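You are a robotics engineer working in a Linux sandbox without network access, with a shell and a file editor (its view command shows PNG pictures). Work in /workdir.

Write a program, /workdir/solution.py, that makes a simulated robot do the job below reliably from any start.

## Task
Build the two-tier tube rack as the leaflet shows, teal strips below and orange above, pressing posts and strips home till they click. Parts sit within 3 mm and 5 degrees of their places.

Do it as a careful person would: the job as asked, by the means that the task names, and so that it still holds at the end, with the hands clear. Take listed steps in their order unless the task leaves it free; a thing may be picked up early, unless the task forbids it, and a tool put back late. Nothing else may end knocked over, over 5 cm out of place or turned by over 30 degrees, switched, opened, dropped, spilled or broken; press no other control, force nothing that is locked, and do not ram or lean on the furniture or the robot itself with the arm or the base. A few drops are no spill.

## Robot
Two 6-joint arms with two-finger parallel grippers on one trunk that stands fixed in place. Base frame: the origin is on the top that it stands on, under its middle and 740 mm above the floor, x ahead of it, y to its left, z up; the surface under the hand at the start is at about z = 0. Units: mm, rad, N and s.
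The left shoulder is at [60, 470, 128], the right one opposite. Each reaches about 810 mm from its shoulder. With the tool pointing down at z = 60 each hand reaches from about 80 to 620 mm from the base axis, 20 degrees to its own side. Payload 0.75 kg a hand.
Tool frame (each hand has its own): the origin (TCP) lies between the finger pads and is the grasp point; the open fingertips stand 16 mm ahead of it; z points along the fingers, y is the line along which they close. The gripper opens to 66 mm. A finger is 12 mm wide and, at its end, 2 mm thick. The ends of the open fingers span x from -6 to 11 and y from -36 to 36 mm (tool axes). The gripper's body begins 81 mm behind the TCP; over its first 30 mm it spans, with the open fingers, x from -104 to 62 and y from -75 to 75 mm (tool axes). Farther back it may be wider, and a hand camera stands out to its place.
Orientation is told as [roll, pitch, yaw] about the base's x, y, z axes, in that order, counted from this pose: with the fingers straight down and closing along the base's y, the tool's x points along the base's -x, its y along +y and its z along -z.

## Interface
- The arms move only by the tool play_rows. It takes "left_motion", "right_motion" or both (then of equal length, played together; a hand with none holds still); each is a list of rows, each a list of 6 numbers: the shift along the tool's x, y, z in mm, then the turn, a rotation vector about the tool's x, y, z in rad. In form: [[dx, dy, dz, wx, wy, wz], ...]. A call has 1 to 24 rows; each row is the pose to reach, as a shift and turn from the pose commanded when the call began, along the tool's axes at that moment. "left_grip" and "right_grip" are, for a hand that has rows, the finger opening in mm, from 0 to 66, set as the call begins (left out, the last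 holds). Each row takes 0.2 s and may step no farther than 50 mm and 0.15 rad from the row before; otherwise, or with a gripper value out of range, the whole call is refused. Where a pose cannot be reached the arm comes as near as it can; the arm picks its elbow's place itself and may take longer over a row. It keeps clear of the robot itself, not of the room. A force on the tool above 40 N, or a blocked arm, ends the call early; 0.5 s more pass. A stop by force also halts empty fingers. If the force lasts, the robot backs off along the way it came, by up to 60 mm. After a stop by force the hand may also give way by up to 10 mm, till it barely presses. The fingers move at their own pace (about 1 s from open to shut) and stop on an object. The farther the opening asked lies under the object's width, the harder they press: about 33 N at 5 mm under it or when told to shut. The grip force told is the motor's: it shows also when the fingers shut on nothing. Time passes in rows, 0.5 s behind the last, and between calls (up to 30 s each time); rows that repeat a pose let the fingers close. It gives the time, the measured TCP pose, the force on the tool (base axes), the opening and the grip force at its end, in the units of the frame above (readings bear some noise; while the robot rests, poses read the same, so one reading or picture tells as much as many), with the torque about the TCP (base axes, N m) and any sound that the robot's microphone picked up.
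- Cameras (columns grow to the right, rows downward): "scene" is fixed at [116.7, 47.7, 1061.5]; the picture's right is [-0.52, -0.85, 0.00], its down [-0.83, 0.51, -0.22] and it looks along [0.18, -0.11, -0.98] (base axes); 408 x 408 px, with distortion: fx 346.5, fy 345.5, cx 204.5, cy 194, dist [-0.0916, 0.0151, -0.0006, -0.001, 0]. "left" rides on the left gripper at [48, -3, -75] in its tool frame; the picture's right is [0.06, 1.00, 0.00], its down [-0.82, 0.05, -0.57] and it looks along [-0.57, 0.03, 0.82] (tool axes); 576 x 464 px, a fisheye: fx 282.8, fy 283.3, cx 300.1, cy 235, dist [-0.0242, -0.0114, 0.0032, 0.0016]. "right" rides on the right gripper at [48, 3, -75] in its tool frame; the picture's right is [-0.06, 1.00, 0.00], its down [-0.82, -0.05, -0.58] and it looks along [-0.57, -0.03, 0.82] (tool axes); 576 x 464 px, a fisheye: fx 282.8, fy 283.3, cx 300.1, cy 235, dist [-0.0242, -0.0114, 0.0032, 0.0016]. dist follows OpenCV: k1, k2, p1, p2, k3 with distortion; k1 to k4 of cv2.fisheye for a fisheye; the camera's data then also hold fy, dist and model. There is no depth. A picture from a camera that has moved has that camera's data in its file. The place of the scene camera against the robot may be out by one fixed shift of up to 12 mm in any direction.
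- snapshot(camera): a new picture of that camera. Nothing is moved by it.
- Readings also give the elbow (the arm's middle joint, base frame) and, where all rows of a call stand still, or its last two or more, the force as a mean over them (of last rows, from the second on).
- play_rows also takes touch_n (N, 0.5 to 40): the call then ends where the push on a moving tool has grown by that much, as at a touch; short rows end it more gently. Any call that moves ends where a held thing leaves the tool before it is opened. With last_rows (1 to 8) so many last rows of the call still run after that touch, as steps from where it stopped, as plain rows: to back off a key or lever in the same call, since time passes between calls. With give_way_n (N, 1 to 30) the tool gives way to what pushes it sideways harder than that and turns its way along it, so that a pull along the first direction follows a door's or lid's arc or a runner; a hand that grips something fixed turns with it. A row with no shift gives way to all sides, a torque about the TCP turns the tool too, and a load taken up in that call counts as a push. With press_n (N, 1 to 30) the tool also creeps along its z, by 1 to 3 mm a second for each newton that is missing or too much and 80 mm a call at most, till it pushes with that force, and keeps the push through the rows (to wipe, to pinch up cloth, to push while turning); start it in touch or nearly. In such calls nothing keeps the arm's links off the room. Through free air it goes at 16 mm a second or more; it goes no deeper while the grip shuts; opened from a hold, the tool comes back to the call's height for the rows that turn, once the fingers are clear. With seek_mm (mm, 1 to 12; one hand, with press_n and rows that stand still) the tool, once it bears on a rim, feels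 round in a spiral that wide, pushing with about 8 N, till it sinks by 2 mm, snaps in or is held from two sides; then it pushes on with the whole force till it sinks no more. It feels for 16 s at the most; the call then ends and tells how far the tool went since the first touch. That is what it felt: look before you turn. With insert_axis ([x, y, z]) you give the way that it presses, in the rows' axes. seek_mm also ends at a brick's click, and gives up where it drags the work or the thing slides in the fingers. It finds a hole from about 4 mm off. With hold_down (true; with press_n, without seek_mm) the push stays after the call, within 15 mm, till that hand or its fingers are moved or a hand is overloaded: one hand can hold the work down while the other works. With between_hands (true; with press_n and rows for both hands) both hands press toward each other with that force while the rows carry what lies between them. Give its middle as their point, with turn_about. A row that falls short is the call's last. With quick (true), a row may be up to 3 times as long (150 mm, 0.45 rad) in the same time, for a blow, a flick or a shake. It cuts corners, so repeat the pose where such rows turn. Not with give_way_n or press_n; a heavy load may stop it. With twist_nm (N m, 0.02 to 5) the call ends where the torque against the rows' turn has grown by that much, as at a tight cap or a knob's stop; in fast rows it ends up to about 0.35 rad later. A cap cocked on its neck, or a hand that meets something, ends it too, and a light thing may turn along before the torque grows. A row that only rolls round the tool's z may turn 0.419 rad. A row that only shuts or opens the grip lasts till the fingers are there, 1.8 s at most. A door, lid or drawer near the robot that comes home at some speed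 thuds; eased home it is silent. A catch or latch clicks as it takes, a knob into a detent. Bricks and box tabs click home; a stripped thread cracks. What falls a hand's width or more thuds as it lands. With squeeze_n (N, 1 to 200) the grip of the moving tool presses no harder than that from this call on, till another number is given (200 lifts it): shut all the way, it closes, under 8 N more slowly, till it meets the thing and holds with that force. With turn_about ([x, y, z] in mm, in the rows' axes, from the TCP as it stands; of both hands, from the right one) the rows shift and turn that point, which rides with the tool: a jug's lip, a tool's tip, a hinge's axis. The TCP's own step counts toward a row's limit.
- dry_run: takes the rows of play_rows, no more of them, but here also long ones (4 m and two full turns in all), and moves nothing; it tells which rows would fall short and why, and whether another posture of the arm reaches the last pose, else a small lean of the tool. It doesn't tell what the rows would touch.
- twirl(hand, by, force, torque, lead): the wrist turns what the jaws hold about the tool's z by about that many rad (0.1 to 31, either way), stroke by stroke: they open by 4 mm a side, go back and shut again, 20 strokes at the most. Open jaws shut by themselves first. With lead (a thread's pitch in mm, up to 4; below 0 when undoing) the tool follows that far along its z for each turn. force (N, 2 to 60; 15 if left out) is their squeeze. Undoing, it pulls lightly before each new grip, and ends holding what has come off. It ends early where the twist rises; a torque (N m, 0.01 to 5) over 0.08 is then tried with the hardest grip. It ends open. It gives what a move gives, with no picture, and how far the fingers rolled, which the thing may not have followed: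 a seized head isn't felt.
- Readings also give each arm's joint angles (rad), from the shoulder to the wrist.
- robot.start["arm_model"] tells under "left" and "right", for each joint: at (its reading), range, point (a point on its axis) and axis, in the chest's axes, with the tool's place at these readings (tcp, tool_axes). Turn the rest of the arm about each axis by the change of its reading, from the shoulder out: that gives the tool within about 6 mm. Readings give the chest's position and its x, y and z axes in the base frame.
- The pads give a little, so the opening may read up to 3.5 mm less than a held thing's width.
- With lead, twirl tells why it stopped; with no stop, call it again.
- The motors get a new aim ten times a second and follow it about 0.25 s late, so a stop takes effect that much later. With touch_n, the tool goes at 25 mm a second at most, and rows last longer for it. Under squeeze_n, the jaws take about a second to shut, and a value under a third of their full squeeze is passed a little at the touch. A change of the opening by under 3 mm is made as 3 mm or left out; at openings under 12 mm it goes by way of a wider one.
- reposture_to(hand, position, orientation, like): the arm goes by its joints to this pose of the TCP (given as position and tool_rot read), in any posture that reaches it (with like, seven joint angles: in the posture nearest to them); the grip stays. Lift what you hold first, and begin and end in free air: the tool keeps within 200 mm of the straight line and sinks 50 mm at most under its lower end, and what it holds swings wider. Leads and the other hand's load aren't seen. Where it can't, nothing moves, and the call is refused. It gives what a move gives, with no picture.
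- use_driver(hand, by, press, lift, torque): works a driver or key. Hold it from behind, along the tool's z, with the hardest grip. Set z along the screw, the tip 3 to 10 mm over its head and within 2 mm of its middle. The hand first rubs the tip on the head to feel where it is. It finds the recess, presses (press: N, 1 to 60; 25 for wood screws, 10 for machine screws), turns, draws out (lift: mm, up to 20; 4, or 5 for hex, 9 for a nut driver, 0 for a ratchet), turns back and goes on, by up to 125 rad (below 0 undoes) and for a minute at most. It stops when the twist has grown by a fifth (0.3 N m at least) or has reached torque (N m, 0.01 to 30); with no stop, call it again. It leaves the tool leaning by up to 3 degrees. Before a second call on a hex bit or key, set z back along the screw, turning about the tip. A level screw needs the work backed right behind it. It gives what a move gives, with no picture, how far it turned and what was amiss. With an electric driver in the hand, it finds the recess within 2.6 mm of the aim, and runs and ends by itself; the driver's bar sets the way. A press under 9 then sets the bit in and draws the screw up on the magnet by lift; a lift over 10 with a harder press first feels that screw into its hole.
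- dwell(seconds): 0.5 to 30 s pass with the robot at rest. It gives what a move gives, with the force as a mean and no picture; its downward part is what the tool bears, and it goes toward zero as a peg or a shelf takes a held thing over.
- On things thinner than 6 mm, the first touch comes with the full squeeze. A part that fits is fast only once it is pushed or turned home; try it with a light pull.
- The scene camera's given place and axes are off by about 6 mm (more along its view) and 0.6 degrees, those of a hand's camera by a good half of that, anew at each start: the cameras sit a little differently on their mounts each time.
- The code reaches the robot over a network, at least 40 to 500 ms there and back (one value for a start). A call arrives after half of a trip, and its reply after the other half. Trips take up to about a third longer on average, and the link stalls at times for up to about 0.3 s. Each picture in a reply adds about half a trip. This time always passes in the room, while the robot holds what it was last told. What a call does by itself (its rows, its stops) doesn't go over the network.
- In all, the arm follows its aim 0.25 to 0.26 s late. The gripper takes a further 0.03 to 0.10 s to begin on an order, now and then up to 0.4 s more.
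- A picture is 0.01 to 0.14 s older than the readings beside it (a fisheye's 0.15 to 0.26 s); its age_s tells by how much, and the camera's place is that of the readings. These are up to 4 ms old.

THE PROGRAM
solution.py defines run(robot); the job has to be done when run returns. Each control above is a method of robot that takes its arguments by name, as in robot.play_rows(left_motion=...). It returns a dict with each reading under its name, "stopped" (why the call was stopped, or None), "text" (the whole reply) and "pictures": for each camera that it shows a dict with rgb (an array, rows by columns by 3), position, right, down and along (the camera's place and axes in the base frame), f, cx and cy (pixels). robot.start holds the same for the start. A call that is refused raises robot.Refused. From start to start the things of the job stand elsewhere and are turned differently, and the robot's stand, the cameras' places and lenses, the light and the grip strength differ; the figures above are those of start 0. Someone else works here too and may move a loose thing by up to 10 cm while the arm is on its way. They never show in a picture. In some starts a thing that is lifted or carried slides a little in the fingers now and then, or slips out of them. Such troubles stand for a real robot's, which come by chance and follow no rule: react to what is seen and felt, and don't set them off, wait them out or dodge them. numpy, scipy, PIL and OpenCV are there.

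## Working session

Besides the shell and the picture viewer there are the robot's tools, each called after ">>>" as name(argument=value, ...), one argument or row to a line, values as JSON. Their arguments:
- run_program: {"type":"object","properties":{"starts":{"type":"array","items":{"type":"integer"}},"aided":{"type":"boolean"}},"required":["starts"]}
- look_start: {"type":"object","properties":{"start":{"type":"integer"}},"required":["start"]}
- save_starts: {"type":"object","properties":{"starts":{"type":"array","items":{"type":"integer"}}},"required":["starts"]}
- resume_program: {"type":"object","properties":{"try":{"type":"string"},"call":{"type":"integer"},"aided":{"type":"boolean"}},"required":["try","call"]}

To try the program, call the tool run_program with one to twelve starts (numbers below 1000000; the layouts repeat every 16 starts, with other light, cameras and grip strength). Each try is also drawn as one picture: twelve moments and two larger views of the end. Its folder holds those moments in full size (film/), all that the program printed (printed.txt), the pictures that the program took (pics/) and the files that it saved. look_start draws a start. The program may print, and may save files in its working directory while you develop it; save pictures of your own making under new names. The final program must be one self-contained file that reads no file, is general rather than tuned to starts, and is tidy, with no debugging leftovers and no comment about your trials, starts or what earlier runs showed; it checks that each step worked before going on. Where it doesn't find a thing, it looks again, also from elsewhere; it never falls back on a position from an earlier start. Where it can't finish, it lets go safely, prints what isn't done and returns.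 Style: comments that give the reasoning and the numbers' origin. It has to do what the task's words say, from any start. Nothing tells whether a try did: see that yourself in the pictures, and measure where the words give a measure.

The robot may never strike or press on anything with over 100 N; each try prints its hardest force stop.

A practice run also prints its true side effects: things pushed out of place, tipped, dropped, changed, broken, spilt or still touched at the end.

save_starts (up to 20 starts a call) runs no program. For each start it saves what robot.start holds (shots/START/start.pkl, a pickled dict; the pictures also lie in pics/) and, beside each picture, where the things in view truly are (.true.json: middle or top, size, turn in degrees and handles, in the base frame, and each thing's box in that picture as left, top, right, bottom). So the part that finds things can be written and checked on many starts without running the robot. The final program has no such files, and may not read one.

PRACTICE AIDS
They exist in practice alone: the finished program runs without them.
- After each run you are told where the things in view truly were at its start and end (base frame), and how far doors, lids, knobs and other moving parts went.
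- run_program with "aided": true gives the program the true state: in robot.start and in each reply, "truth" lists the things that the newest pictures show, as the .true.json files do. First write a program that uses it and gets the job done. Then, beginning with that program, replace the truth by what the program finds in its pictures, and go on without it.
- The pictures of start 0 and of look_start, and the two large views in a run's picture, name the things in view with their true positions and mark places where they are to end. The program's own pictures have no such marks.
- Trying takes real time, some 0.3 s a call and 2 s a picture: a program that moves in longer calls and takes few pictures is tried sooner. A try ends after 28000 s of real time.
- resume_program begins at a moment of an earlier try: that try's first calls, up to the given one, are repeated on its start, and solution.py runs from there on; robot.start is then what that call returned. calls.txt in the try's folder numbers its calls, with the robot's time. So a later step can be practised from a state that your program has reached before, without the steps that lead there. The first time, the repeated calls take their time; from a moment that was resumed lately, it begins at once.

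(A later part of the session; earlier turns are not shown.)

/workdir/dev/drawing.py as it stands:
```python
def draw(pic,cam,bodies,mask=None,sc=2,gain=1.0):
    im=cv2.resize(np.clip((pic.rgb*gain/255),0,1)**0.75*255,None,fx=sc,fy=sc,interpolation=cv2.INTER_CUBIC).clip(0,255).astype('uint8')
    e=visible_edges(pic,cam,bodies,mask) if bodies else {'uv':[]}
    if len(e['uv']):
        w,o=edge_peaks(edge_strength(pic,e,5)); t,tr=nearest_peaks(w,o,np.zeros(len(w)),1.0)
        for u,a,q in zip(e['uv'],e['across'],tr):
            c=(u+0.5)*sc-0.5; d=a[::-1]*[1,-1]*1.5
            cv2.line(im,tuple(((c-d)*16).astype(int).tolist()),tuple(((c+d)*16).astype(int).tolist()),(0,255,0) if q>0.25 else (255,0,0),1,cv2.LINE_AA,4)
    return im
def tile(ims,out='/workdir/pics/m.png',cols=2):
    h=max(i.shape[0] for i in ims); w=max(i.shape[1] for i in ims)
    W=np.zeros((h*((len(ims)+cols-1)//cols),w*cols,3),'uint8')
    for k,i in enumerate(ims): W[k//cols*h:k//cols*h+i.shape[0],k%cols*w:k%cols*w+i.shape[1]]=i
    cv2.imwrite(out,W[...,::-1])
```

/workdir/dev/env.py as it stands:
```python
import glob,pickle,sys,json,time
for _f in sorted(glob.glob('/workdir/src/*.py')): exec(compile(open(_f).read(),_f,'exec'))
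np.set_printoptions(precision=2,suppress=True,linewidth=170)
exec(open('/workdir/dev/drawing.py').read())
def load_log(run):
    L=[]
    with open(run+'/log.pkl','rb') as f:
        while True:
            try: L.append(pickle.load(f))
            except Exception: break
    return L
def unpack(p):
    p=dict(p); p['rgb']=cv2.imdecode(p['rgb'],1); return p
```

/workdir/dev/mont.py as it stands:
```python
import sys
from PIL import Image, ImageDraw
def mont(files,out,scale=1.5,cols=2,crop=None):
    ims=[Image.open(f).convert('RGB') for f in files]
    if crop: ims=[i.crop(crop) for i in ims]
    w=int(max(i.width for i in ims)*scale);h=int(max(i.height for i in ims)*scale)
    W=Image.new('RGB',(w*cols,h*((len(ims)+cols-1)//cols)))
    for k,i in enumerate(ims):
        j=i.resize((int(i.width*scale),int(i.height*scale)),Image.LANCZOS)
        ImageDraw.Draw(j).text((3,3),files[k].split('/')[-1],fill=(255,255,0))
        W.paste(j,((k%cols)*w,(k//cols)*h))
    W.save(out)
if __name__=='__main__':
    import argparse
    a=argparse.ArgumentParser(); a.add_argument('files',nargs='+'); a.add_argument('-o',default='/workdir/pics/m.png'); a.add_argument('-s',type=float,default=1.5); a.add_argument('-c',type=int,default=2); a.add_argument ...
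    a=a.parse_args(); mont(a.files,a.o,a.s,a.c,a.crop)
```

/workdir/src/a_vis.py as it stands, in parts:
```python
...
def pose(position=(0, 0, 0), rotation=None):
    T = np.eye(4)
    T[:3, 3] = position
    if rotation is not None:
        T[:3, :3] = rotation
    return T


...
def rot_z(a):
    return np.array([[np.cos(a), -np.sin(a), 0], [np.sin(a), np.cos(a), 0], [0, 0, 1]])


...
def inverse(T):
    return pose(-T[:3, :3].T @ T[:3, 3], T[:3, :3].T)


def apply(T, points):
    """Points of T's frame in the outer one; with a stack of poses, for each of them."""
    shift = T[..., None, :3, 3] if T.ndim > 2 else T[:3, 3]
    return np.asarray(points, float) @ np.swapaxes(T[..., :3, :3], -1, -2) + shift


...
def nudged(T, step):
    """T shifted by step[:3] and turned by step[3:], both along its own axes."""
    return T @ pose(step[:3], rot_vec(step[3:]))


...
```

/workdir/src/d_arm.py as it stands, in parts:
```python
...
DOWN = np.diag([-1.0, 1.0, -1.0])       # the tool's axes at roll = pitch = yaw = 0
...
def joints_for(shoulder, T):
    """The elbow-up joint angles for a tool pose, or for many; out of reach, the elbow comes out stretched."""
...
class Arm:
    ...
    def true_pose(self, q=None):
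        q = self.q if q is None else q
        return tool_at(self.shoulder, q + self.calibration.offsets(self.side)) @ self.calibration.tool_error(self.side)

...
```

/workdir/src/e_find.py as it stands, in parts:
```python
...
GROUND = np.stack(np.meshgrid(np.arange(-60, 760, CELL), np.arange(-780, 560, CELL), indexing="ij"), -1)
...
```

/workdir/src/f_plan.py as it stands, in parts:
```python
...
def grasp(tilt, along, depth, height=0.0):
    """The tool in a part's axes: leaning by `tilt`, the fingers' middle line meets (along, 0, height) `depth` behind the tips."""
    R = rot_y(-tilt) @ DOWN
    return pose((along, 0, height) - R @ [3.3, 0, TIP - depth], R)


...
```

View /workdir/runs/015_start10/film.png

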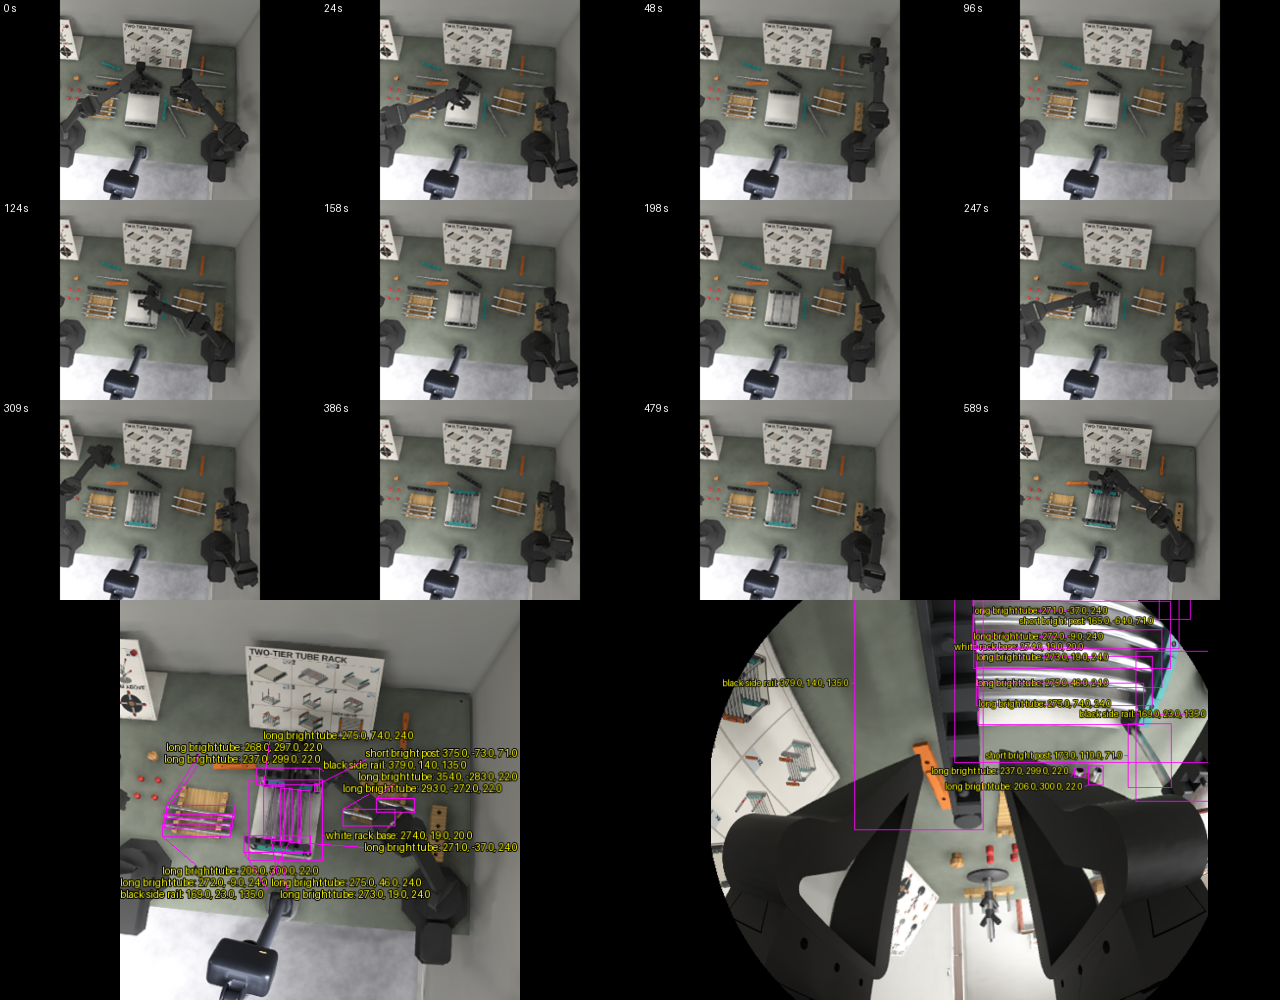

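```bash
cd /workdir; cat >> dev/env.py <<'E'
class _U(pickle.Unpickler):
    def persistent_load(s,n): return None if n=='robot' else globals()[n]
def load_state(run,k): return _U(open(f'/workdir/runs/{run}/state{k}.pkl','rb')).load()[0]
E
cat dev/cache.py; ls cache* 2>/dev/null | head; cat > dev/a2.py <<'E'
exec(open('/workdir/dev/env.py').read())
for run in ('015_start10','015_start1'):
    j=load_state(run,0)
    y=GROUND[0,:,1]
    print(run,[ (int(GROUND[i,0,0]),int(y[(j.fixed[i]>=600)&(y<-200)].max())) for i in range(0,400,30)])
E
python3 dev/a2.py; cat dev/p1.py
```

```text
__name__='x'; exec(open('/workdir/dev/t_base.py').read())
import os
def white_of(cal,V,side):
    W=[]
    for a,p,q in V:
        if a.side!=side: continue
        g=np.stack(np.meshgrid(np.linspace(-70,70,8),np.linspace(-80,80,8),[6.]),-1).reshape(1,-1,3)
        uv=p.pixels(apply(inverse(a.true_pose(q)@a.mount)@cal.rack,g)); ok=p.inside(uv)&(p.colours(uv,p.mask)==0); c=np.log(p.colours(uv)[ok]+8)
        W+=list(c[c.max(1)<5.5])
    W=np.array(W); return np.median(W[:,[0,2]]-W[:,[1]],0)
def survey(run):
    cal,arms,V,truth=calibrate(run,False); out=[]
    W={s:white_of(cal,V,s) for s in SIGN}
    for a,p,q in V:
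        cal.travelled(a.side,2000)
        a.white=W[a.side]; p.locate(); out.append(p)
    return cal,out,truth
015_start10 [(-60, -572), (0, -572), (60, -572), (120, -584), (180, -586), (240, -584), (300, -584), (360, -586), (420, -586), (480, -588), (540, -588), (600, -590), (660, -588), (720, -588)]
015_start1 [(-60, -572), (0, -572), (60, -572), (120, -586), (180, -588), (240, -590), (300, -590), (360, -592), (420, -592), (480, -594), (540, -594), (600, -596), (660, -596), (720, -598)]
__name__='x'; exec(open('/workdir/dev/cache.py').read())
import copy
def job_of(run):
    f=f'/tmp/job_{run[-2:]}.pkl'
    j=Job.__new__(Job); cal,shots,truth=survey(run)
    j.calibration=cal; j.arms=sorted({s.arm for s in shots},key=lambda a:a.side); j.rng=np.random.default_rng(1); j.loose,j.built=[],[]; j.busy=j.lost=None
    if os.path.exists(f): j.fixed,j.wood,L=pickle.load(open(f,'rb')); j.loose=[Thing(k,p) for k,p in L]
    else:
        j.fixed,j.wood=furniture([PlanView(s,0) for s in shots]); j.loose=j.list_things(shots,list(PIECES)); pickle.dump((j.fixed,j.wood,[(t.kind,t.place) for t in j.loose]),open(f,'wb'))
    return j
def say(*a): pass
def simulate(j):
    out=[]
    for kind,seats in STEPS:
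        seats=list(seats); o=[]
        while seats and j.stock(kind) and len(o)<8:
            try: p=j.choose(kind,seats)
            except Failed: o.append('FAIL'); break
            j.loose.remove(p.thing)
            lean=np.degrees(np.arccos(-(p.target@p.grasp)[2,2]))
            o.append(f"{p.arm.side[0]}{p.cost:.0f}"+(f'/{lean:.0f}' if kind=='post' else '')+('R' if p.seat is None else ''))
            if p.seat is None: j.loose.append(Thing(kind,p.target))
            else: j.built.append(Thing(kind,p.seat)); seats=[s for s in seats if s is not p.seat]
        out.append(kind[:2]+':'+' '.join(o)+(' MISSING' if seats else ''))
    return ' | '.join(out)
if len(sys.argv)>1:
  for n in sys.argv[1:]:
    j=job_of('runs/009_start'+n); t=time.process_time(); print(int(n)%16,simulate(j),round(time.process_time()-t),flush=True)
```

```bash
cd /workdir; ls /tmp/job_*; cat > dev/a2.py <<'E'
exec(open('/workdir/dev/env.py').read())
y=GROUND[0,:,1]
for f in sorted(glob.glob('/tmp/job_*.pkl')):
    fixed,wood,L=pickle.load(open(f,'rb'))
    near=sorted((round(np.linalg.norm(p[:2,3]-[60,-470])),k,p[:2,3].round().astype(int).tolist()) for k,p in L)[:3]
    print(f[-6:-4],[ int(y[(fixed[i]>=600)&(y<-200)].max()) for i in range(90,400,60)],near)
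for run in sorted(glob.glob('runs/0*')):
    try: L=load_log(run)
    except Exception: continue
    m=[]
    for n,kw,r in L:
        if 'right_joint angles' in r:
            q=r['right_joint angles']; m.append((round((-300*np.sin(q[1])+20*np.cos(q[1]))*np.sin(q[0])+50*np.cos(q[0])),q[0],q[1]))
    if m and max(m)[0]>100: print(run,sorted(m)[-2:], any('leant' in r.get('text','') for n,kw,r in L))
E
python3 dev/a2.py
```

```text
/tmp/job_17.pkl
/tmp/job_18.pkl
/tmp/job_19.pkl
/tmp/job_20.pkl
/tmp/job_21.pkl
/tmp/job_22.pkl
/tmp/job_25.pkl
/tmp/job_26.pkl
/tmp/job_29.pkl
/tmp/job_30.pkl
/tmp/job_31.pkl
/tmp/job_32.pkl
17 [-586, -588, -590, -592, -594, -596] [(143, 'tube', [177, -387]), (231, 'post', [289, -498]), (271, 'post', [331, -480])]
18 [-586, -588, -584, -584, -584, -584] [(236, 'tube', [57, -234]), (259, 'tube', [191, -247]), (271, 'post', [325, -415])]
19 [-586, -590, -588, -590, -590, -592] [(232, 'tube', [290, -503]), (241, 'post', [294, -412]), (254, 'rail', [172, -242])]
20 [-586, -586, -588, -590, -592, -592] [(246, 'post', [303, -428]), (265, 'tube', [320, -522]), (271, 'tube', [79, -200])]
21 [-586, -588, -584, -584, -586, -586] [(192, 'tube', [217, -360]), (230, 'post', [283, -413]), (272, 'post', [328, -422])]
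22 [-686, -684, -688, -684, -686, -616] [(186, 'tube', [112, -291]), (234, 'tube', [265, -356]), (261, 'post', [312, -538])]
25 [-580, -582, -580, -580, -578, -576] [(229, 'tube', [215, -302]), (238, 'post', [298, -481]), (281, 'post', [341, -468])]
26 [-582, -584, -582, -584, -586, -586] [(140, 'post', [200, -466]), (186, 'post', [246, -468]), (232, 'post', [292, -472])]
29 [-584, -584, -582, -582, -582, -580] [(160, 'tube', [219, -455]), (201, 'tube', [167, -300]), (234, 'post', [293, -448])]
30 [-588, -590, -590, -590, -590, -590] [(214, 'post', [271, -433]), (218, 'tube', [269, -531]), (260, 'post', [317, -432])]
31 [-684, -684, -684, -684, -684, -622] [(169, 'post', [210, -548]), (210, 'post', [257, -543]), (230, 'tube', [233, -621])]
32 [-576, -584, -582, -580, -580, -578] [(214, 'post', [266, -414]), (259, 'post', [312, -413]), (274, 'tube', [159, -214])]Traceback (most recent call last):
  File "/workdir/dev/a2.py", line 11, in <module>
    for n,kw,r in L:
        ^^^^^^
ValueError: too many values to unpack (expected 3)
```

```bash
cd /workdir; R=runs/015_start10; python3 dev/mont.py $R/fit0235.jpg $R/fit0264.jpg $R/fit0299.jpg $R/fit0281.jpg -s 0.85 -c 2 -o pics/m.png; awk '/checkpoint 2/{f=1} /checkpoint 3/{f=0} f' runs/015_start1/debug.txt | grep "post\|rack" | cut -c1-150
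```

```text
242 post [0.  0.1 0.  0. ] right [ 289.5 -498.    70.9] cost 2.5 seat [105. -87.  71.] grasp [ 0.6  0.  -0.8] [-46.4   0.    7.6]
253     rack 390 0.81 0.75 [0.5 0.7 0.5] [(44, 0.41, 0.36, array([-0.9, -0.1, -0.9, -0. , -0.6, -0. ]))]
255     rack 43 0.65 0.5 [-0.7 -0.1  0. ] [(43, 0.44, 0.36, array([-1. , -0.3, -0.5,  0. , -0.4,  0.2]))]
269 post [0.1 0.  0. ] right [ 331.3 -479.6   70.9] cost 0.8 seat [105.  87.  71.] grasp [ 0.8  0.  -0.6] [-49.    0.    6.7]
280     rack 287 0.82 0.78 [ 0.7 -0.1  0.3] [(16, 0.56, 0.34, array([ 0.3, -0.2,  0.4, -0. , -0.2,  0.2]))]
282     rack 200 0.86 0.82 [ 0.1 -0.3 -0.1] [(16, 0.69, 0.59, array([-0. ,  0.2,  0.1,  0. , -0.1, -0.2]))]
329 post [0. 0.] right [ 414.5 -441.9   71. ] cost 0.0 seat [-105.  -87.   71.] grasp [ 1.   0.  -0.2] [-51.2   0.    4.7]
339     rack 291 0.86 0.8 [-0.4 -0.2 -0.1] [(19, 0.68, 0.46, array([ 0.2,  0.1, -1.4, -0. ,  1.3,  0.1]))]
341     rack 256 0.82 0.79 [-0.   0.2 -0.1] [(19, 0.68, 0.48, array([ 0. ,  0. , -0.1,  0. ,  0.1,  0. ]))]
356 post [0.] right [ 373.6 -461.4   70.9] cost 0.0 seat [-105.   87.   71.] grasp [ 1.   0.  -0.2] [-51.2   0.    4.7]
367     rack 298 0.84 0.8 [-0.5 -0.1  0.5] [(19, 0.58, 0.47, array([-0.1,  0.1,  0.3, -0. , -1.1,  0. ]))]
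369     rack 246 0.81 0.71 [0.1 0.5 0. ] [(18, 0.72, 0.57, array([ 0.2, -0.2,  0.4,  0. , -0.3, -0.1]))]
```

View /workdir/pics/m.png

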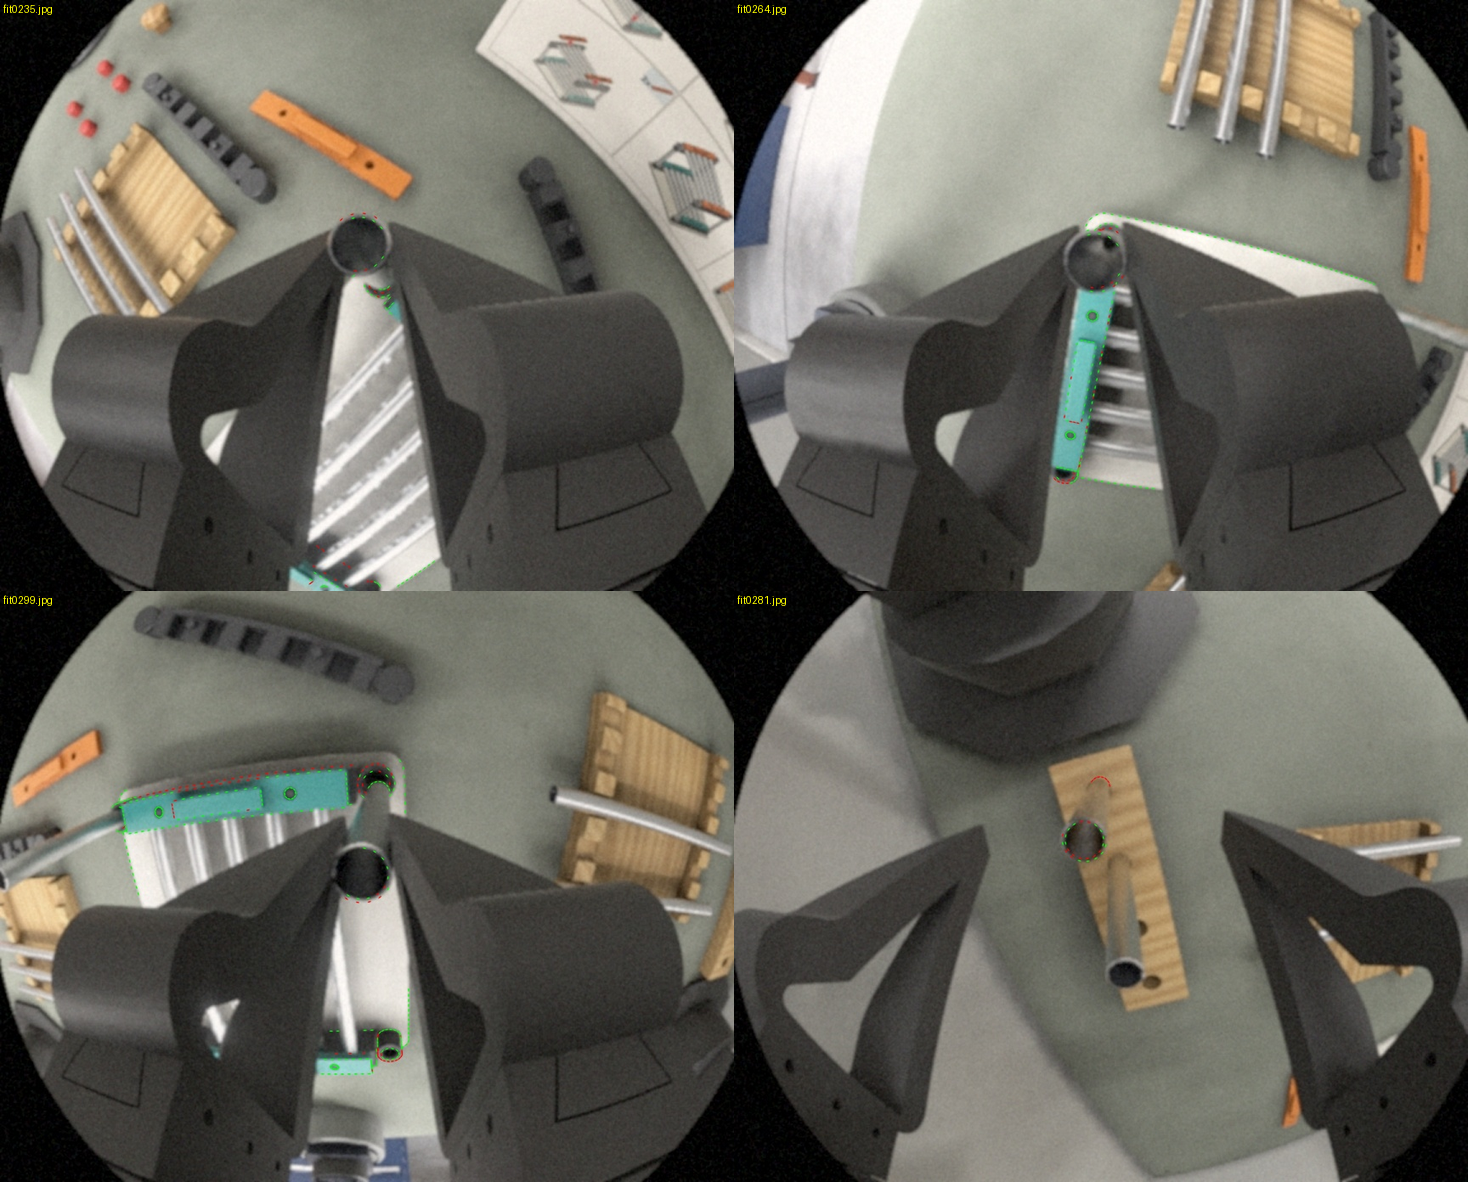

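```bash
cd /workdir; R=runs/015_start10; python3 - <<'E'
from PIL import Image
R='/workdir/runs/015_start10/';R1='/workdir/runs/015_start1/'
items=[(R+'fit0235.jpg',423,288),(R+'fit0264.jpg',425,300),(R+'fit0299.jpg',428,290),(R+'fit0281.jpg',415,270),(R1+'fit0255.jpg',425,290),(R1+'fit0282.jpg',425,290)]
W=Image.new('RGB',(1440,1200))
for k,(f,x,y) in enumerate(items):
    W.paste(Image.open(f).crop((x-80,y-100,x+80,y+100)).resize((480,600),Image.LANCZOS),(k%3*480,k//3*600))
W.save('/workdir/pics/m.png')
E
```

```text
(no output)
```

View /workdir/pics/m.png

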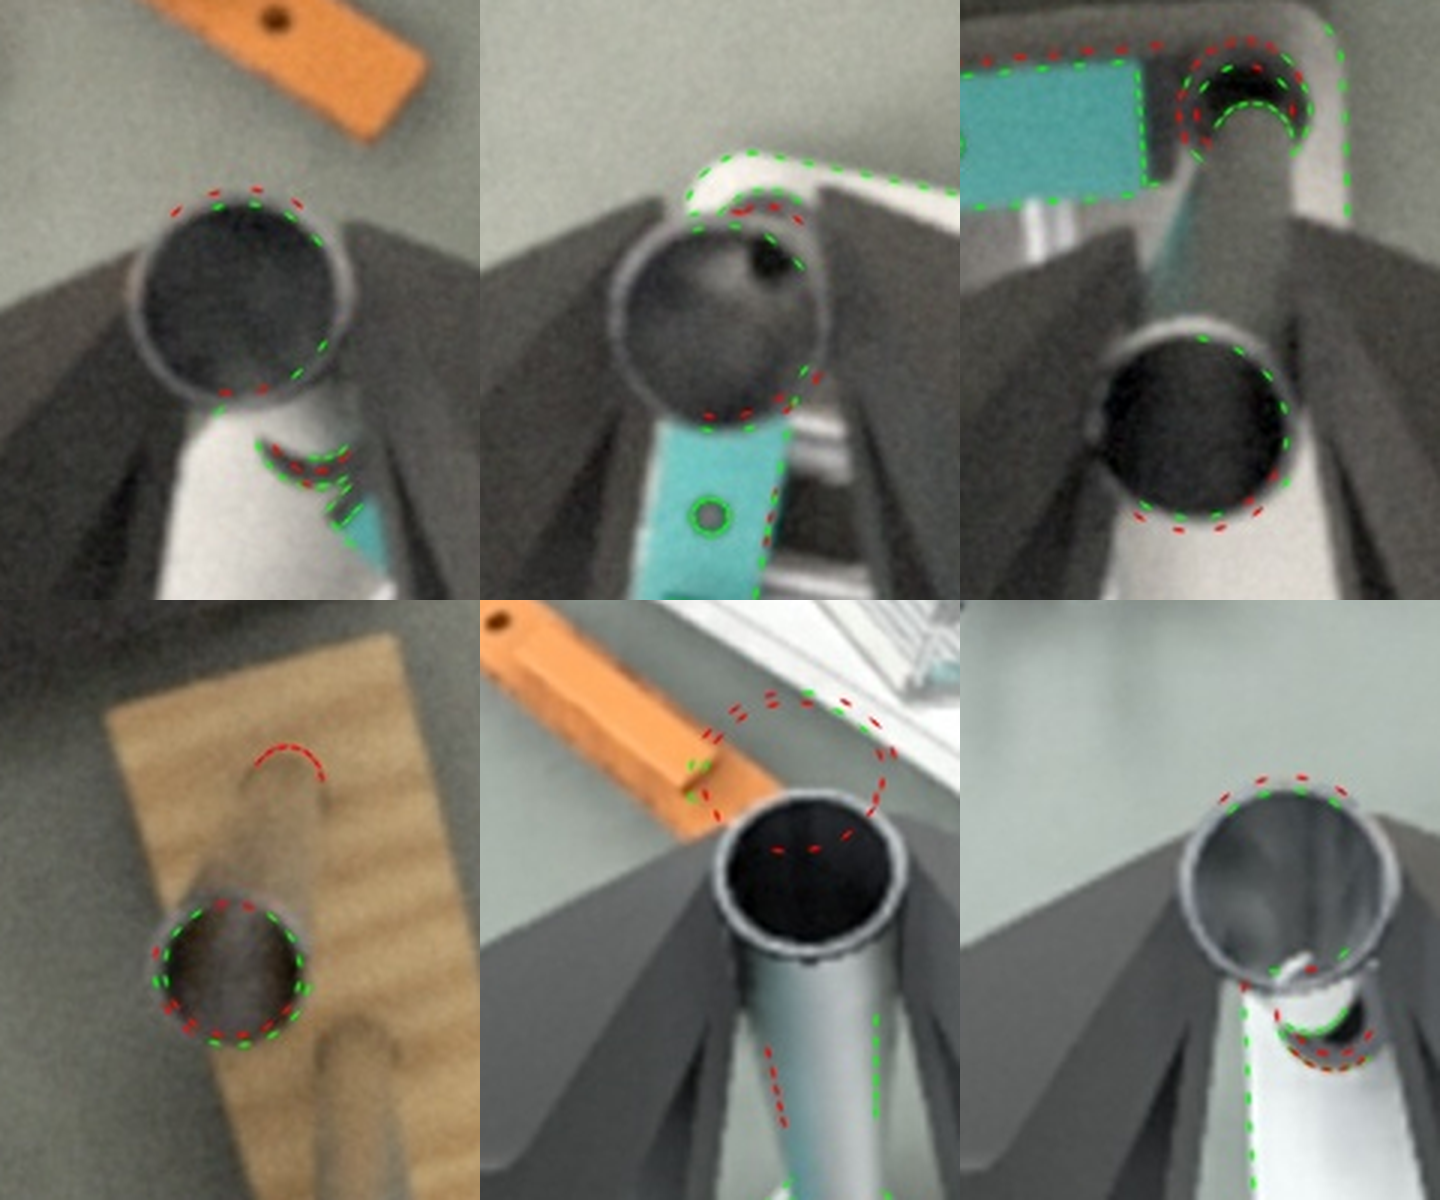

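```bash
cd /workdir; cat > dev/a3.py <<'E'
exec(open('/workdir/dev/env.py').read())
from scipy.ndimage import map_coordinates
from scipy.optimize import minimize
for run,i,side,c0 in (('015_start1',282,'right',(281,185)),('015_start1',255,'right',(282,187)),('015_start10',235,'right',(282,191)),('015_start10',264,'right',(283,203))):
    L=load_log('runs/'+run); p=unpack(L[i][2]['pictures'][side]); g=p['rgb'].astype(float).mean(2)
    a=np.linspace(0,2*np.pi,72,endpoint=False)
    def prof(x,r): return map_coordinates(g,[x[1]+x[2]*np.outer(r,np.sin(a)),x[0]+np.outer(r,np.cos(a))],order=3).mean(1)
    best=None
    for dy in range(-8,9,2):
        res=minimize(lambda x:-(lambda P:P[1]-0.5*P[0]-0.5*P[2])(prof(x,x[3]+np.array([-2.5,0,2.5]))),[c0[0],c0[1]+dy,0.95,22],method='Nelder-Mead')
        if best is None or res.fun<best.fun: best=res
    r=np.arange(-4,4.1,0.5)+best.x[3]; P=prof(best.x,r); print(run,i,best.x); print(P.round().astype(int))
E
python3 dev/a3.py; grep "rack" runs/015_start10/debug.txt | sed -n 18,42p | cut -c1-170
```

```text
015_start1 282 [291.98 190.97   1.04  19.94]
[64 64 65 67 71 76 81 86 89 91 91 91 91 92 94 96 99]
015_start1 255 [302.94 188.39   1.    19.97]
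[ 43  45  46  50  62  79  99 116 124 121 112 102  94  89  87  87  87]
015_start10 235 [281.29 191.06   0.98  23.47]
[29 30 35 42 51 62 72 81 86 89 88 86 83 82 82 83 84]
015_start10 264 [282.94 202.69   0.9   23.47]
[34 36 40 46 52 59 65 70 73 74 73 72 69 67 66 65 66]
43     rack 0 0.0 0.0 [0. 0. 0.] []
43     rack 0 0.0 0.0 [0. 0. 0.] []
43     rack 286 0.81 0.73 [-0.3  0.6  1.4] []
63     rack 246 0.77 0.69 [ 1.7  0.5 -0.3] [(66, 0.85, 0.67, array([-0. , -0.1,  0.6,  0. , -0.1,  0. ]))]
65     rack 66 0.77 0.61 [-0.7 -0.2 -0.2] [(66, 0.82, 0.78, array([ 0. , -0.1,  0.6,  0. , -0.1,  0.1]))]
73     rack 391 0.74 0.7 [0.2 0.7 1. ] [(103, 0.66, 0.54, array([-1.5, -0.5,  2.2, -0. ,  0.8, -0. ]))]
84     rack 257 0.64 0.61 [-0.3  0.9  0.8] [(67, 0.39, 0.35, array([ 0.1,  0. , -0. , -0. , -0.2, -0.3]))]
86     rack 66 0.89 0.75 [ 0.7 -0.7 -1.7] [(66, 0.79, 0.76, array([-0.1, -0.1,  0.3,  0. , -0.2, -0.4]))]
95     rack 403 0.73 0.72 [0.4 0.3 0.3] [(104, 0.65, 0.6, array([-1.9, -0.4,  2. ,  0. ,  0.5,  0.1]))]
107     rack 225 0.76 0.74 [-1.   0.6  0.7] [(75, 0.67, 0.62, array([-0.1, -0.1,  0.1,  0. , -0.2,  0.4]))]
109     rack 81 0.77 0.64 [ 0.4 -0.2 -0.8] [(76, 0.89, 0.81, array([-0.2,  0.3,  0.3, -0. ,  0.1, -0.1]))]
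118     rack 365 0.76 0.75 [-0.3  0.9  0.8] [(108, 0.69, 0.62, array([-3.6, -0.6,  5.7,  0. ,  1.5,  0.2]))]
129     rack 238 0.65 0.6 [-1.9 -0.1  1.1] [(58, 0.47, 0.42, array([ 0.2, -0.2,  0.4,  0. , -0.1, -0.1]))]
131     rack 58 0.86 0.64 [-0.8  0.3 -0.9] [(58, 0.4, 0.34, array([ 0.3, -0.1,  0.3, -0. , -0.4, -0.2]))]
140     rack 356 0.63 0.61 [0.2 0.8 0.3] [(103, 0.69, 0.6, array([-0.5,  0.3, -1.2, -0. ,  0.7,  0.4]))]
152     rack 187 0.71 0.59 [-0.8  0.5  0.5] [(67, 0.75, 0.72, array([-0.1, -0.1,  0.2,  0. , -0.1,  0. ]))]
154     rack 60 1.0 0.89 [-0.3 -0.5 -0.6] [(67, 0.87, 0.81, array([-0.2,  0.1,  0.3,  0. , -0. , -0.1]))]
162     rack 330 0.6 0.53 [-0.3  1.1  1. ] [(98, 0.7, 0.65, array([-1.3,  0.8,  2.6,  0. ,  0.9, -0.3]))]
173     rack 294 0.68 0.66 [-0.  -0.6  0.5] [(78, 0.65, 0.62, array([ 1. , -0. , -0.2,  0.2, -0.1, -0.4]))]
175     rack 71 0.72 0.55 [ 1.1  1.  -0.1] [(78, 0.76, 0.64, array([-0.3, -0. ,  0.5, -0.3,  0.1,  0. ]))]
203     rack 361 0.75 0.71 [-0.1 -0.3  1.3] [(80, 0.7, 0.6, array([ 0.2,  0. , -0.4, -0.6, -0.4,  0. ]))]
205     rack 100 0.59 0.43 [ 0.2 -1.  -0.2] [(81, 0.74, 0.64, array([ 0.2, -0.1, -0.1, -0.6,  0. ,  0. ]))]
233     rack 351 0.77 0.73 [-0.3 -0.4  0. ] [(15, 0.47, 0.36, array([ 0.1,  0.1,  0.3, -0. , -0.3, -0.2]))]
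235     rack 52 0.67 0.56 [-0.2  0.2 -0. ] [(15, 0.6, 0.53, array([-0.1,  0.1,  0.4, -0. , -0.5, -0.1]))]
262     rack 439 0.74 0.71 [0.5 0.2 0.1] [(15, 0.53, 0.31, array([ 0.6, -0. ,  0.2, -0. , -0.7,  0. ]))]
```

```bash
cd /workdir; R=runs/015_start10; python3 dev/mont.py $R/fit0084.jpg $R/fit0131.jpg $R/fit0175.jpg $R/fit0353.jpg -s 0.85 -c 2 -o pics/m.png
```

```text
(no output)
```

View /workdir/pics/m.png

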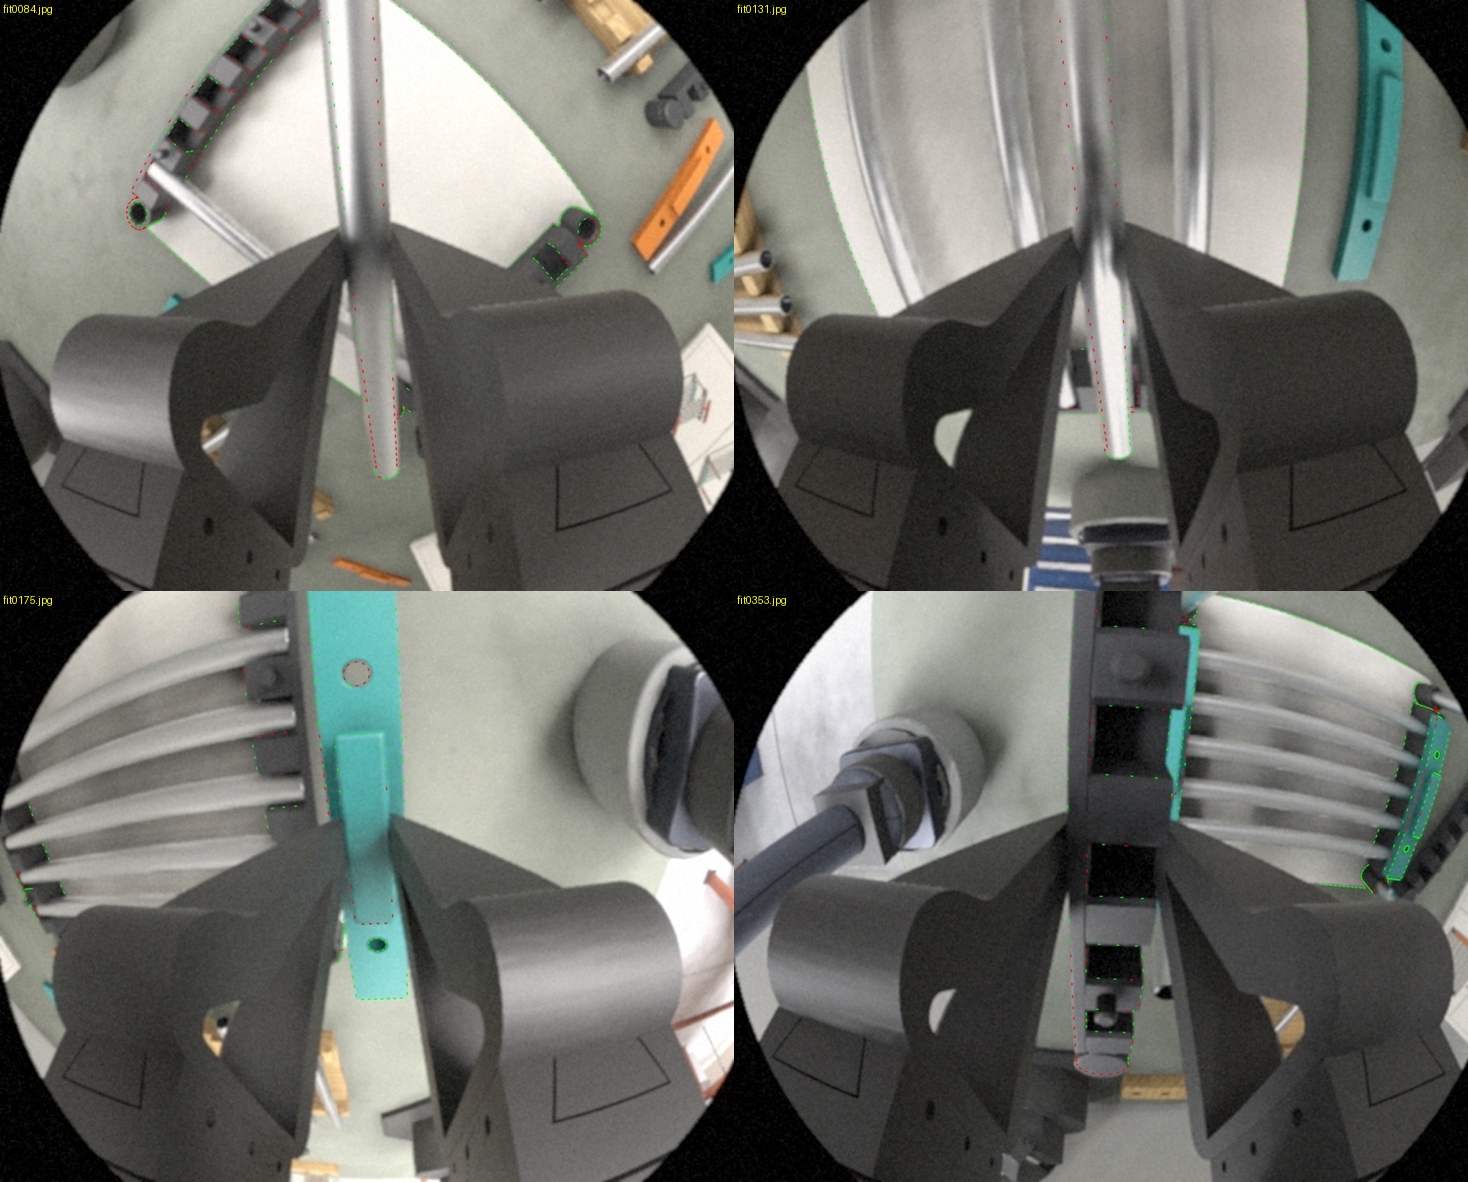

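```bash
cd /workdir; cat src/a_vis.py | sed -n 1,114p; cat > dev/a4.py <<'E'
exec(open('/workdir/dev/env.py').read())
L=load_log('runs/015_start10'); last=None
print(L[0][2]['truth'][:3])
for i,(n,kw,r) in enumerate(L):
    for t in r.get('truth') or []:
        if 'base' in t.get('name',''):
            v=(t.get('middle'),t.get('turn'))
            if v!=last: print(i,v); last=v
E
python3 dev/a4.py | cut -c1-700
```

```text
import cv2
import numpy as np
from scipy.optimize import linear_sum_assignment
from scipy.spatial.transform import Rotation


# ---------------------------------------------------------------- poses

def pose(position=(0, 0, 0), rotation=None):
    T = np.eye(4)
    T[:3, 3] = position
    if rotation is not None:
        T[:3, :3] = rotation
    return T


def rot_x(a):
    return np.array([[1, 0, 0], [0, np.cos(a), -np.sin(a)], [0, np.sin(a), np.cos(a)]])


def rot_y(a):
    return np.array([[np.cos(a), 0, np.sin(a)], [0, 1, 0], [-np.sin(a), 0, np.cos(a)]])


def rot_z(a):
    return np.array([[np.cos(a), -np.sin(a), 0], [np.sin(a), np.cos(a), 0], [0, 0, 1]])


def rot_vec(w):
    return cv2.Rodrigues(np.asarray(w, float))[0]


def inverse(T):
    return pose(-T[:3, :3].T @ T[:3, 3], T[:3, :3].T)


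def apply(T, points):
    """Points of T's frame in the outer one; with a stack of poses, for each of them."""
    shift = T[..., None, :3, 3] if T.ndim > 2 else T[:3, 3]
    return np.asarray(points, float) @ np.swapaxes(T[..., :3, :3], -1, -2) + shift


def shifted(T, by):
    T = T.copy()
    T[..., :3, 3] += by
    return T


def nudged(T, step):
    """T shifted by step[:3] and turned by step[3:], both along its own axes."""
    return T @ pose(step[:3], rot_vec(step[3:]))


def step_to(A, B):
    """The step with nudged(A, step) == B."""
    D = inverse(A) @ B
    return np.r_[D[:3, 3], Rotation.from_matrix(D[:3, :3]).as_rotvec()]


def unit(v):
    v = np.asarray(v, float)
    return v / np.maximum(np.linalg.norm(v, axis=-1, keepdims=True), 1e-9)


def spread(*sigmas):
    return np.diag(np.square(np.array(sigmas, float)))


# ---------------------------------------------------------------- pictures

class Picture:
    """One camera picture with its lens; `place` is the camera's pose (x right, y down, z along)."""

    def __init__(self, data):
        self.rgb = np.asarray(data["rgb"], np.float32)
        self.smooth = cv2.GaussianBlur(self.rgb, (0, 0), 0.6)
        self.height, self.width = self.rgb.shape[:2]
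        self.focal = np.array([data["f"], data.get("fy", data["f"])])
        self.centre = np.array([data["cx"], data["cy"]])
        self.dist = np.asarray(data["dist"], float)
        self.fisheye = data["model"] == "fisheye"
        u, _, vt = np.linalg.svd(np.column_stack([data["right"], data["down"], data["along"]]))
        self.place = pose(data["position"], u @ vt)

    def pixels(self, points):
        """Pixels of points given in the camera's axes (OpenCV's two lens models)."""
        x, y, z = points[..., 0], points[..., 1], points[..., 2]
        k = self.dist
        if self.fisheye:
            r = np.maximum(np.hypot(x, y), 1e-9)
            t = np.minimum(np.arctan2(r, z), 1.5)
            t2 = t * t
            s = t * (1 + t2 * (k[0] + t2 * (k[1] + t2 * (k[2] + t2 * k[3])))) / r
            return np.stack([x * s, y * s], -1) * self.focal + self.centre
        z = np.maximum(z, 1.0)
        x, y = x / z, y / z
        r2 = np.minimum(x * x + y * y, 2.0)
        s = 1 + r2 * (k[0] + r2 * (k[1] + r2 * k[4]))
        return np.stack([x * s + 2 * k[2] * x * y + k[3] * (r2 + 2 * x * x),
                         y * s + 2 * k[3] * x * y + k[2] * (r2 + 2 * y * y)], -1) * self.focal + self.centre

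    def inside(self, uv, margin=3):
        ok = ((uv[..., 0] > margin) & (uv[..., 0] < self.width - 1 - margin)
              & (uv[..., 1] > margin) & (uv[..., 1] < self.height - 1 - margin))
        if self.fisheye:
            ok &= np.linalg.norm(uv - self.centre, axis=-1) < 292 - margin
        return ok

    def colours(self, uv, image=None):
        uv = np.asarray(uv, np.float32)
        flat = uv.reshape(-1, uv.shape[-2], 2)
        got = cv2.remap(self.smooth if image is None else image, flat, None, cv2.INTER_LINEAR,
                        borderMode=cv2.BORDER_REPLICATE)
        return got.reshape(uv.shape[:-1] + got.shape[2:])
[{'name': 'white rack base', 'centre': [277.0, 22.0, 20.0], 'size': [244.0, 208.0, 40.0], 'yaw': -1.0, 'tilt': 0, 'foot_top_z': [0.0, 40.0]}, {'name': 'long bright tube', 'centre': [206.0, 300.0, 22.0], 'size': [220.0, 12.0, 12.0], 'yaw': -93.0, 'tilt': 0, 'foot_top_z': [16.0, 28.0]}, {'name': 'long bright tube', 'centre': [237.0, 299.0, 22.0], 'size': [220.0, 12.0, 12.0], 'yaw': -93.0, 'tilt': 0, 'foot_top_z': [16.0, 28.0]}]
0 (None, None)
```

```bash
cd /workdir; cat > dev/a4.py <<'E'
exec(open('/workdir/dev/env.py').read())
for run in sys.argv[1:]:
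  L=load_log('runs/'+run); last=None; o=[]
  for i,(n,kw,r) in enumerate(L):
    for t in r.get('truth') or []:
        if 'base' in t.get('name',''):
            v=(*[int(c) for c in t['centre'][:2]],int(t['yaw']))
            if v!=last: o.append(f'{i}:{v}'); last=v
  print(run,' '.join(o))
E
python3 dev/a4.py 015_start10 015_start1
```

```text
015_start10 0:(277, 22, -1) 378:(274, 19, -2) 394:(274, 19, -3)
015_start1 0:(401, 17, -92) 61:(400, 16, -92) 146:(400, 15, -92) 148:(401, 15, -92) 414:(400, 15, -91)
```

```bash
cd /workdir; cat > dev/a5.py <<'E'
exec(open('/workdir/dev/env.py').read())
L=load_log('runs/'+sys.argv[1]); a,b=map(int,sys.argv[2:4])
for i in range(a,b+1):
    n,kw,r=L[i]; s='left' if 'left_motion' in kw or kw.get('camera')=='left' else 'right'
    print(i,n[:4],s[0],len(kw.get(s+'_motion',[])),r.get(s+'_position'),r.get(s+'_ft_force'),r.get(s+'_grip_width'),[(t['centre'][:2],t['yaw']) for t in r.get('truth') or [] if 'base' in t['name']],[l for l in r['text'].split('\n') if 'heard' in l or 'leant' in l or 'touch' in l])
E
python3 dev/a5.py 015_start10 362 380
```

```text
362 play l 3 [178.3, 24.7, 134.5] [-0.8, 5.0, 16.5] 19.2 [([277.0, 22.0], -1.0)] []
363 play l 3 [178.3, 24.8, 134.5] [0.3, 0.0, 20.5] 19.2 [([277.0, 22.0], -1.0)] []
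364 play l 3 [178.1, 24.6, 134.5] [-1.1, 1.2, -6.1] 19.2 [([277.0, 22.0], -1.0)] []
365 play l 2 [177.8, 24.5, 134.5] [1.0, -3.5, 1.7] 31.3 [([277.0, 22.0], -1.0)] []
366 play l 4 [177.5, 24.1, 181.2] [0.1, -0.7, -4.5] 31.3 [([277.0, 22.0], -1.0)] []
367 play l 16 [207.8, 433.6, 333.3] [3.2, -1.1, 5.1] 31.3 [([277.0, 22.0], -1.0)] []
368 play r 16 [426.4, -34.7, 79.1] [-10.3, -10.8, -1.3] 65.8 [([277.0, 22.0], -1.0)] []
369 snap r 0 None None None [([277.0, 22.0], -1.0)] []
370 play r 5 [481.1, -9.4, 48.1] [0.6, 0.1, 3.1] 65.8 [([277.0, 22.0], -1.0)] []
371 snap r 0 None None None [([277.0, 22.0], -1.0)] []
372 play r 4 [480.2, -10.5, 36.1] [3.4, 3.5, 2.6] 32.8 [([277.0, 22.0], -1.0)] []
373 play r 2 [478.3, -7.4, 38.0] [-12.1, -13.7, -0.3] 32.8 [([277.0, 22.0], -1.0)] []
374 play r 4 [478.9, -7.3, 21.7] [2.7, 1.7, 3.8] 32.8 [([277.0, 22.0], -1.0)] []
375 play r 2 [477.7, -6.7, 19.1] [8.1, 7.5, 0.2] 32.8 [([277.0, 22.0], -1.0)] []
376 play r 3 [477.6, -6.7, 19.1] [8.1, 9.4, 0.0] 19.0 [([277.0, 22.0], -1.0)] []
377 play r 4 [477.3, -6.8, 57.1] [-0.3, -1.0, -5.9] 19.0 [([277.0, 22.0], -1.0)] []
378 play r 8 [296.3, -25.4, 265.4] [7.7, 13.9, 5.3] 19.0 [([274.0, 19.0], -2.0)] []
379 snap r 0 None None None [([274.0, 19.0], -2.0)] []
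380 play r 5 [355.3, 8.8, 170.7] [0.1, -0.6, 2.1] 19.0 [([274.0, 19.0], -2.0)] []
```

```bash
cd /workdir; cat > dev/a6.py <<'E'
exec(open('/workdir/dev/env.py').read())
L=load_log('runs/015_start10')
r=L[377][2]; T=pose(r['right_position'],Rotation.from_euler('xyz',r['right_tool_rot']).as_matrix()@DOWN)
rack=pose((277,22,0),rot_z(np.radians(-1)))
j=load_state('015_start10',4); a=j.arms[1]
G=grasp(np.radians(20),0,0,3+5*np.sin(np.radians(20)))
print(r['right_tool_rot'],r['right_joint angles'])
for row in [np.zeros(6)]+L[378][1]['right_motion']:
    U=a.true_pose(joints_for(a.shoulder,nudged(T,np.array(row))))
    print(apply(inverse(rack)@U,[0,0,0]).round(),apply(inverse(rack)@U@inverse(G),[(-97,0,0),(97,0,0)]).round().tolist(),apply(inverse(rack)@U,[(-104,0,-107),(0,75,-81),(0,-75,-81)]).round().tolist())
E
python3 dev/a6.py
```

```text
[0.003, -0.338, 1.098] [0.806, 0.836, 0.0, 0.867, 0.108, 1.117, -0.325]
[205. -26.  60.] [[163.0, -111.0, 39.0], [250.0, 63.0, 40.0]] [[233.0, 28.0, 197.0], [126.0, -18.0, 137.0], [260.0, -85.0, 136.0]]
[177. -22.  85.] [[142.0, -111.0, 66.0], [213.0, 70.0, 63.0]] [[204.0, 36.0, 220.0], [99.0, -20.0, 164.0], [239.0, -75.0, 160.0]]
[154. -21. 117.] [[124.0, -111.0, 98.0], [182.0, 74.0, 94.0]] [[177.0, 39.0, 251.0], [77.0, -24.0, 196.0], [220.0, -69.0, 191.0]]
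[129. -21. 147.] [[107.0, -113.0, 128.0], [150.0, 76.0, 124.0]] [[149.0, 40.0, 282.0], [53.0, -30.0, 227.0], [199.0, -64.0, 221.0]]
[103. -24. 177.] [[88.0, -118.0, 158.0], [117.0, 74.0, 154.0]] [[120.0, 38.0, 312.0], [29.0, -39.0, 258.0], [177.0, -62.0, 250.0]]
[ 77. -29. 206.] [[69.0, -124.0, 187.0], [82.0, 70.0, 184.0]] [[89.0, 33.0, 341.0], [5.0, -51.0, 287.0], [155.0, -61.0, 278.0]]
[ 50. -37. 234.] [[51.0, -132.0, 214.0], [47.0, 62.0, 212.0]] [[59.0, 26.0, 369.0], [-19.0, -65.0, 315.0], [131.0, -63.0, 305.0]]
[ 24. -48. 261.] [[32.0, -142.0, 241.0], [12.0, 51.0, 240.0]] [[27.0, 15.0, 396.0], [-42.0, -82.0, 342.0], [106.0, -67.0, 332.0]]
[ 24. -48. 261.] [[32.0, -142.0, 241.0], [12.0, 51.0, 240.0]] [[27.0, 15.0, 396.0], [-42.0, -82.0, 342.0], [106.0, -67.0, 332.0]]
```

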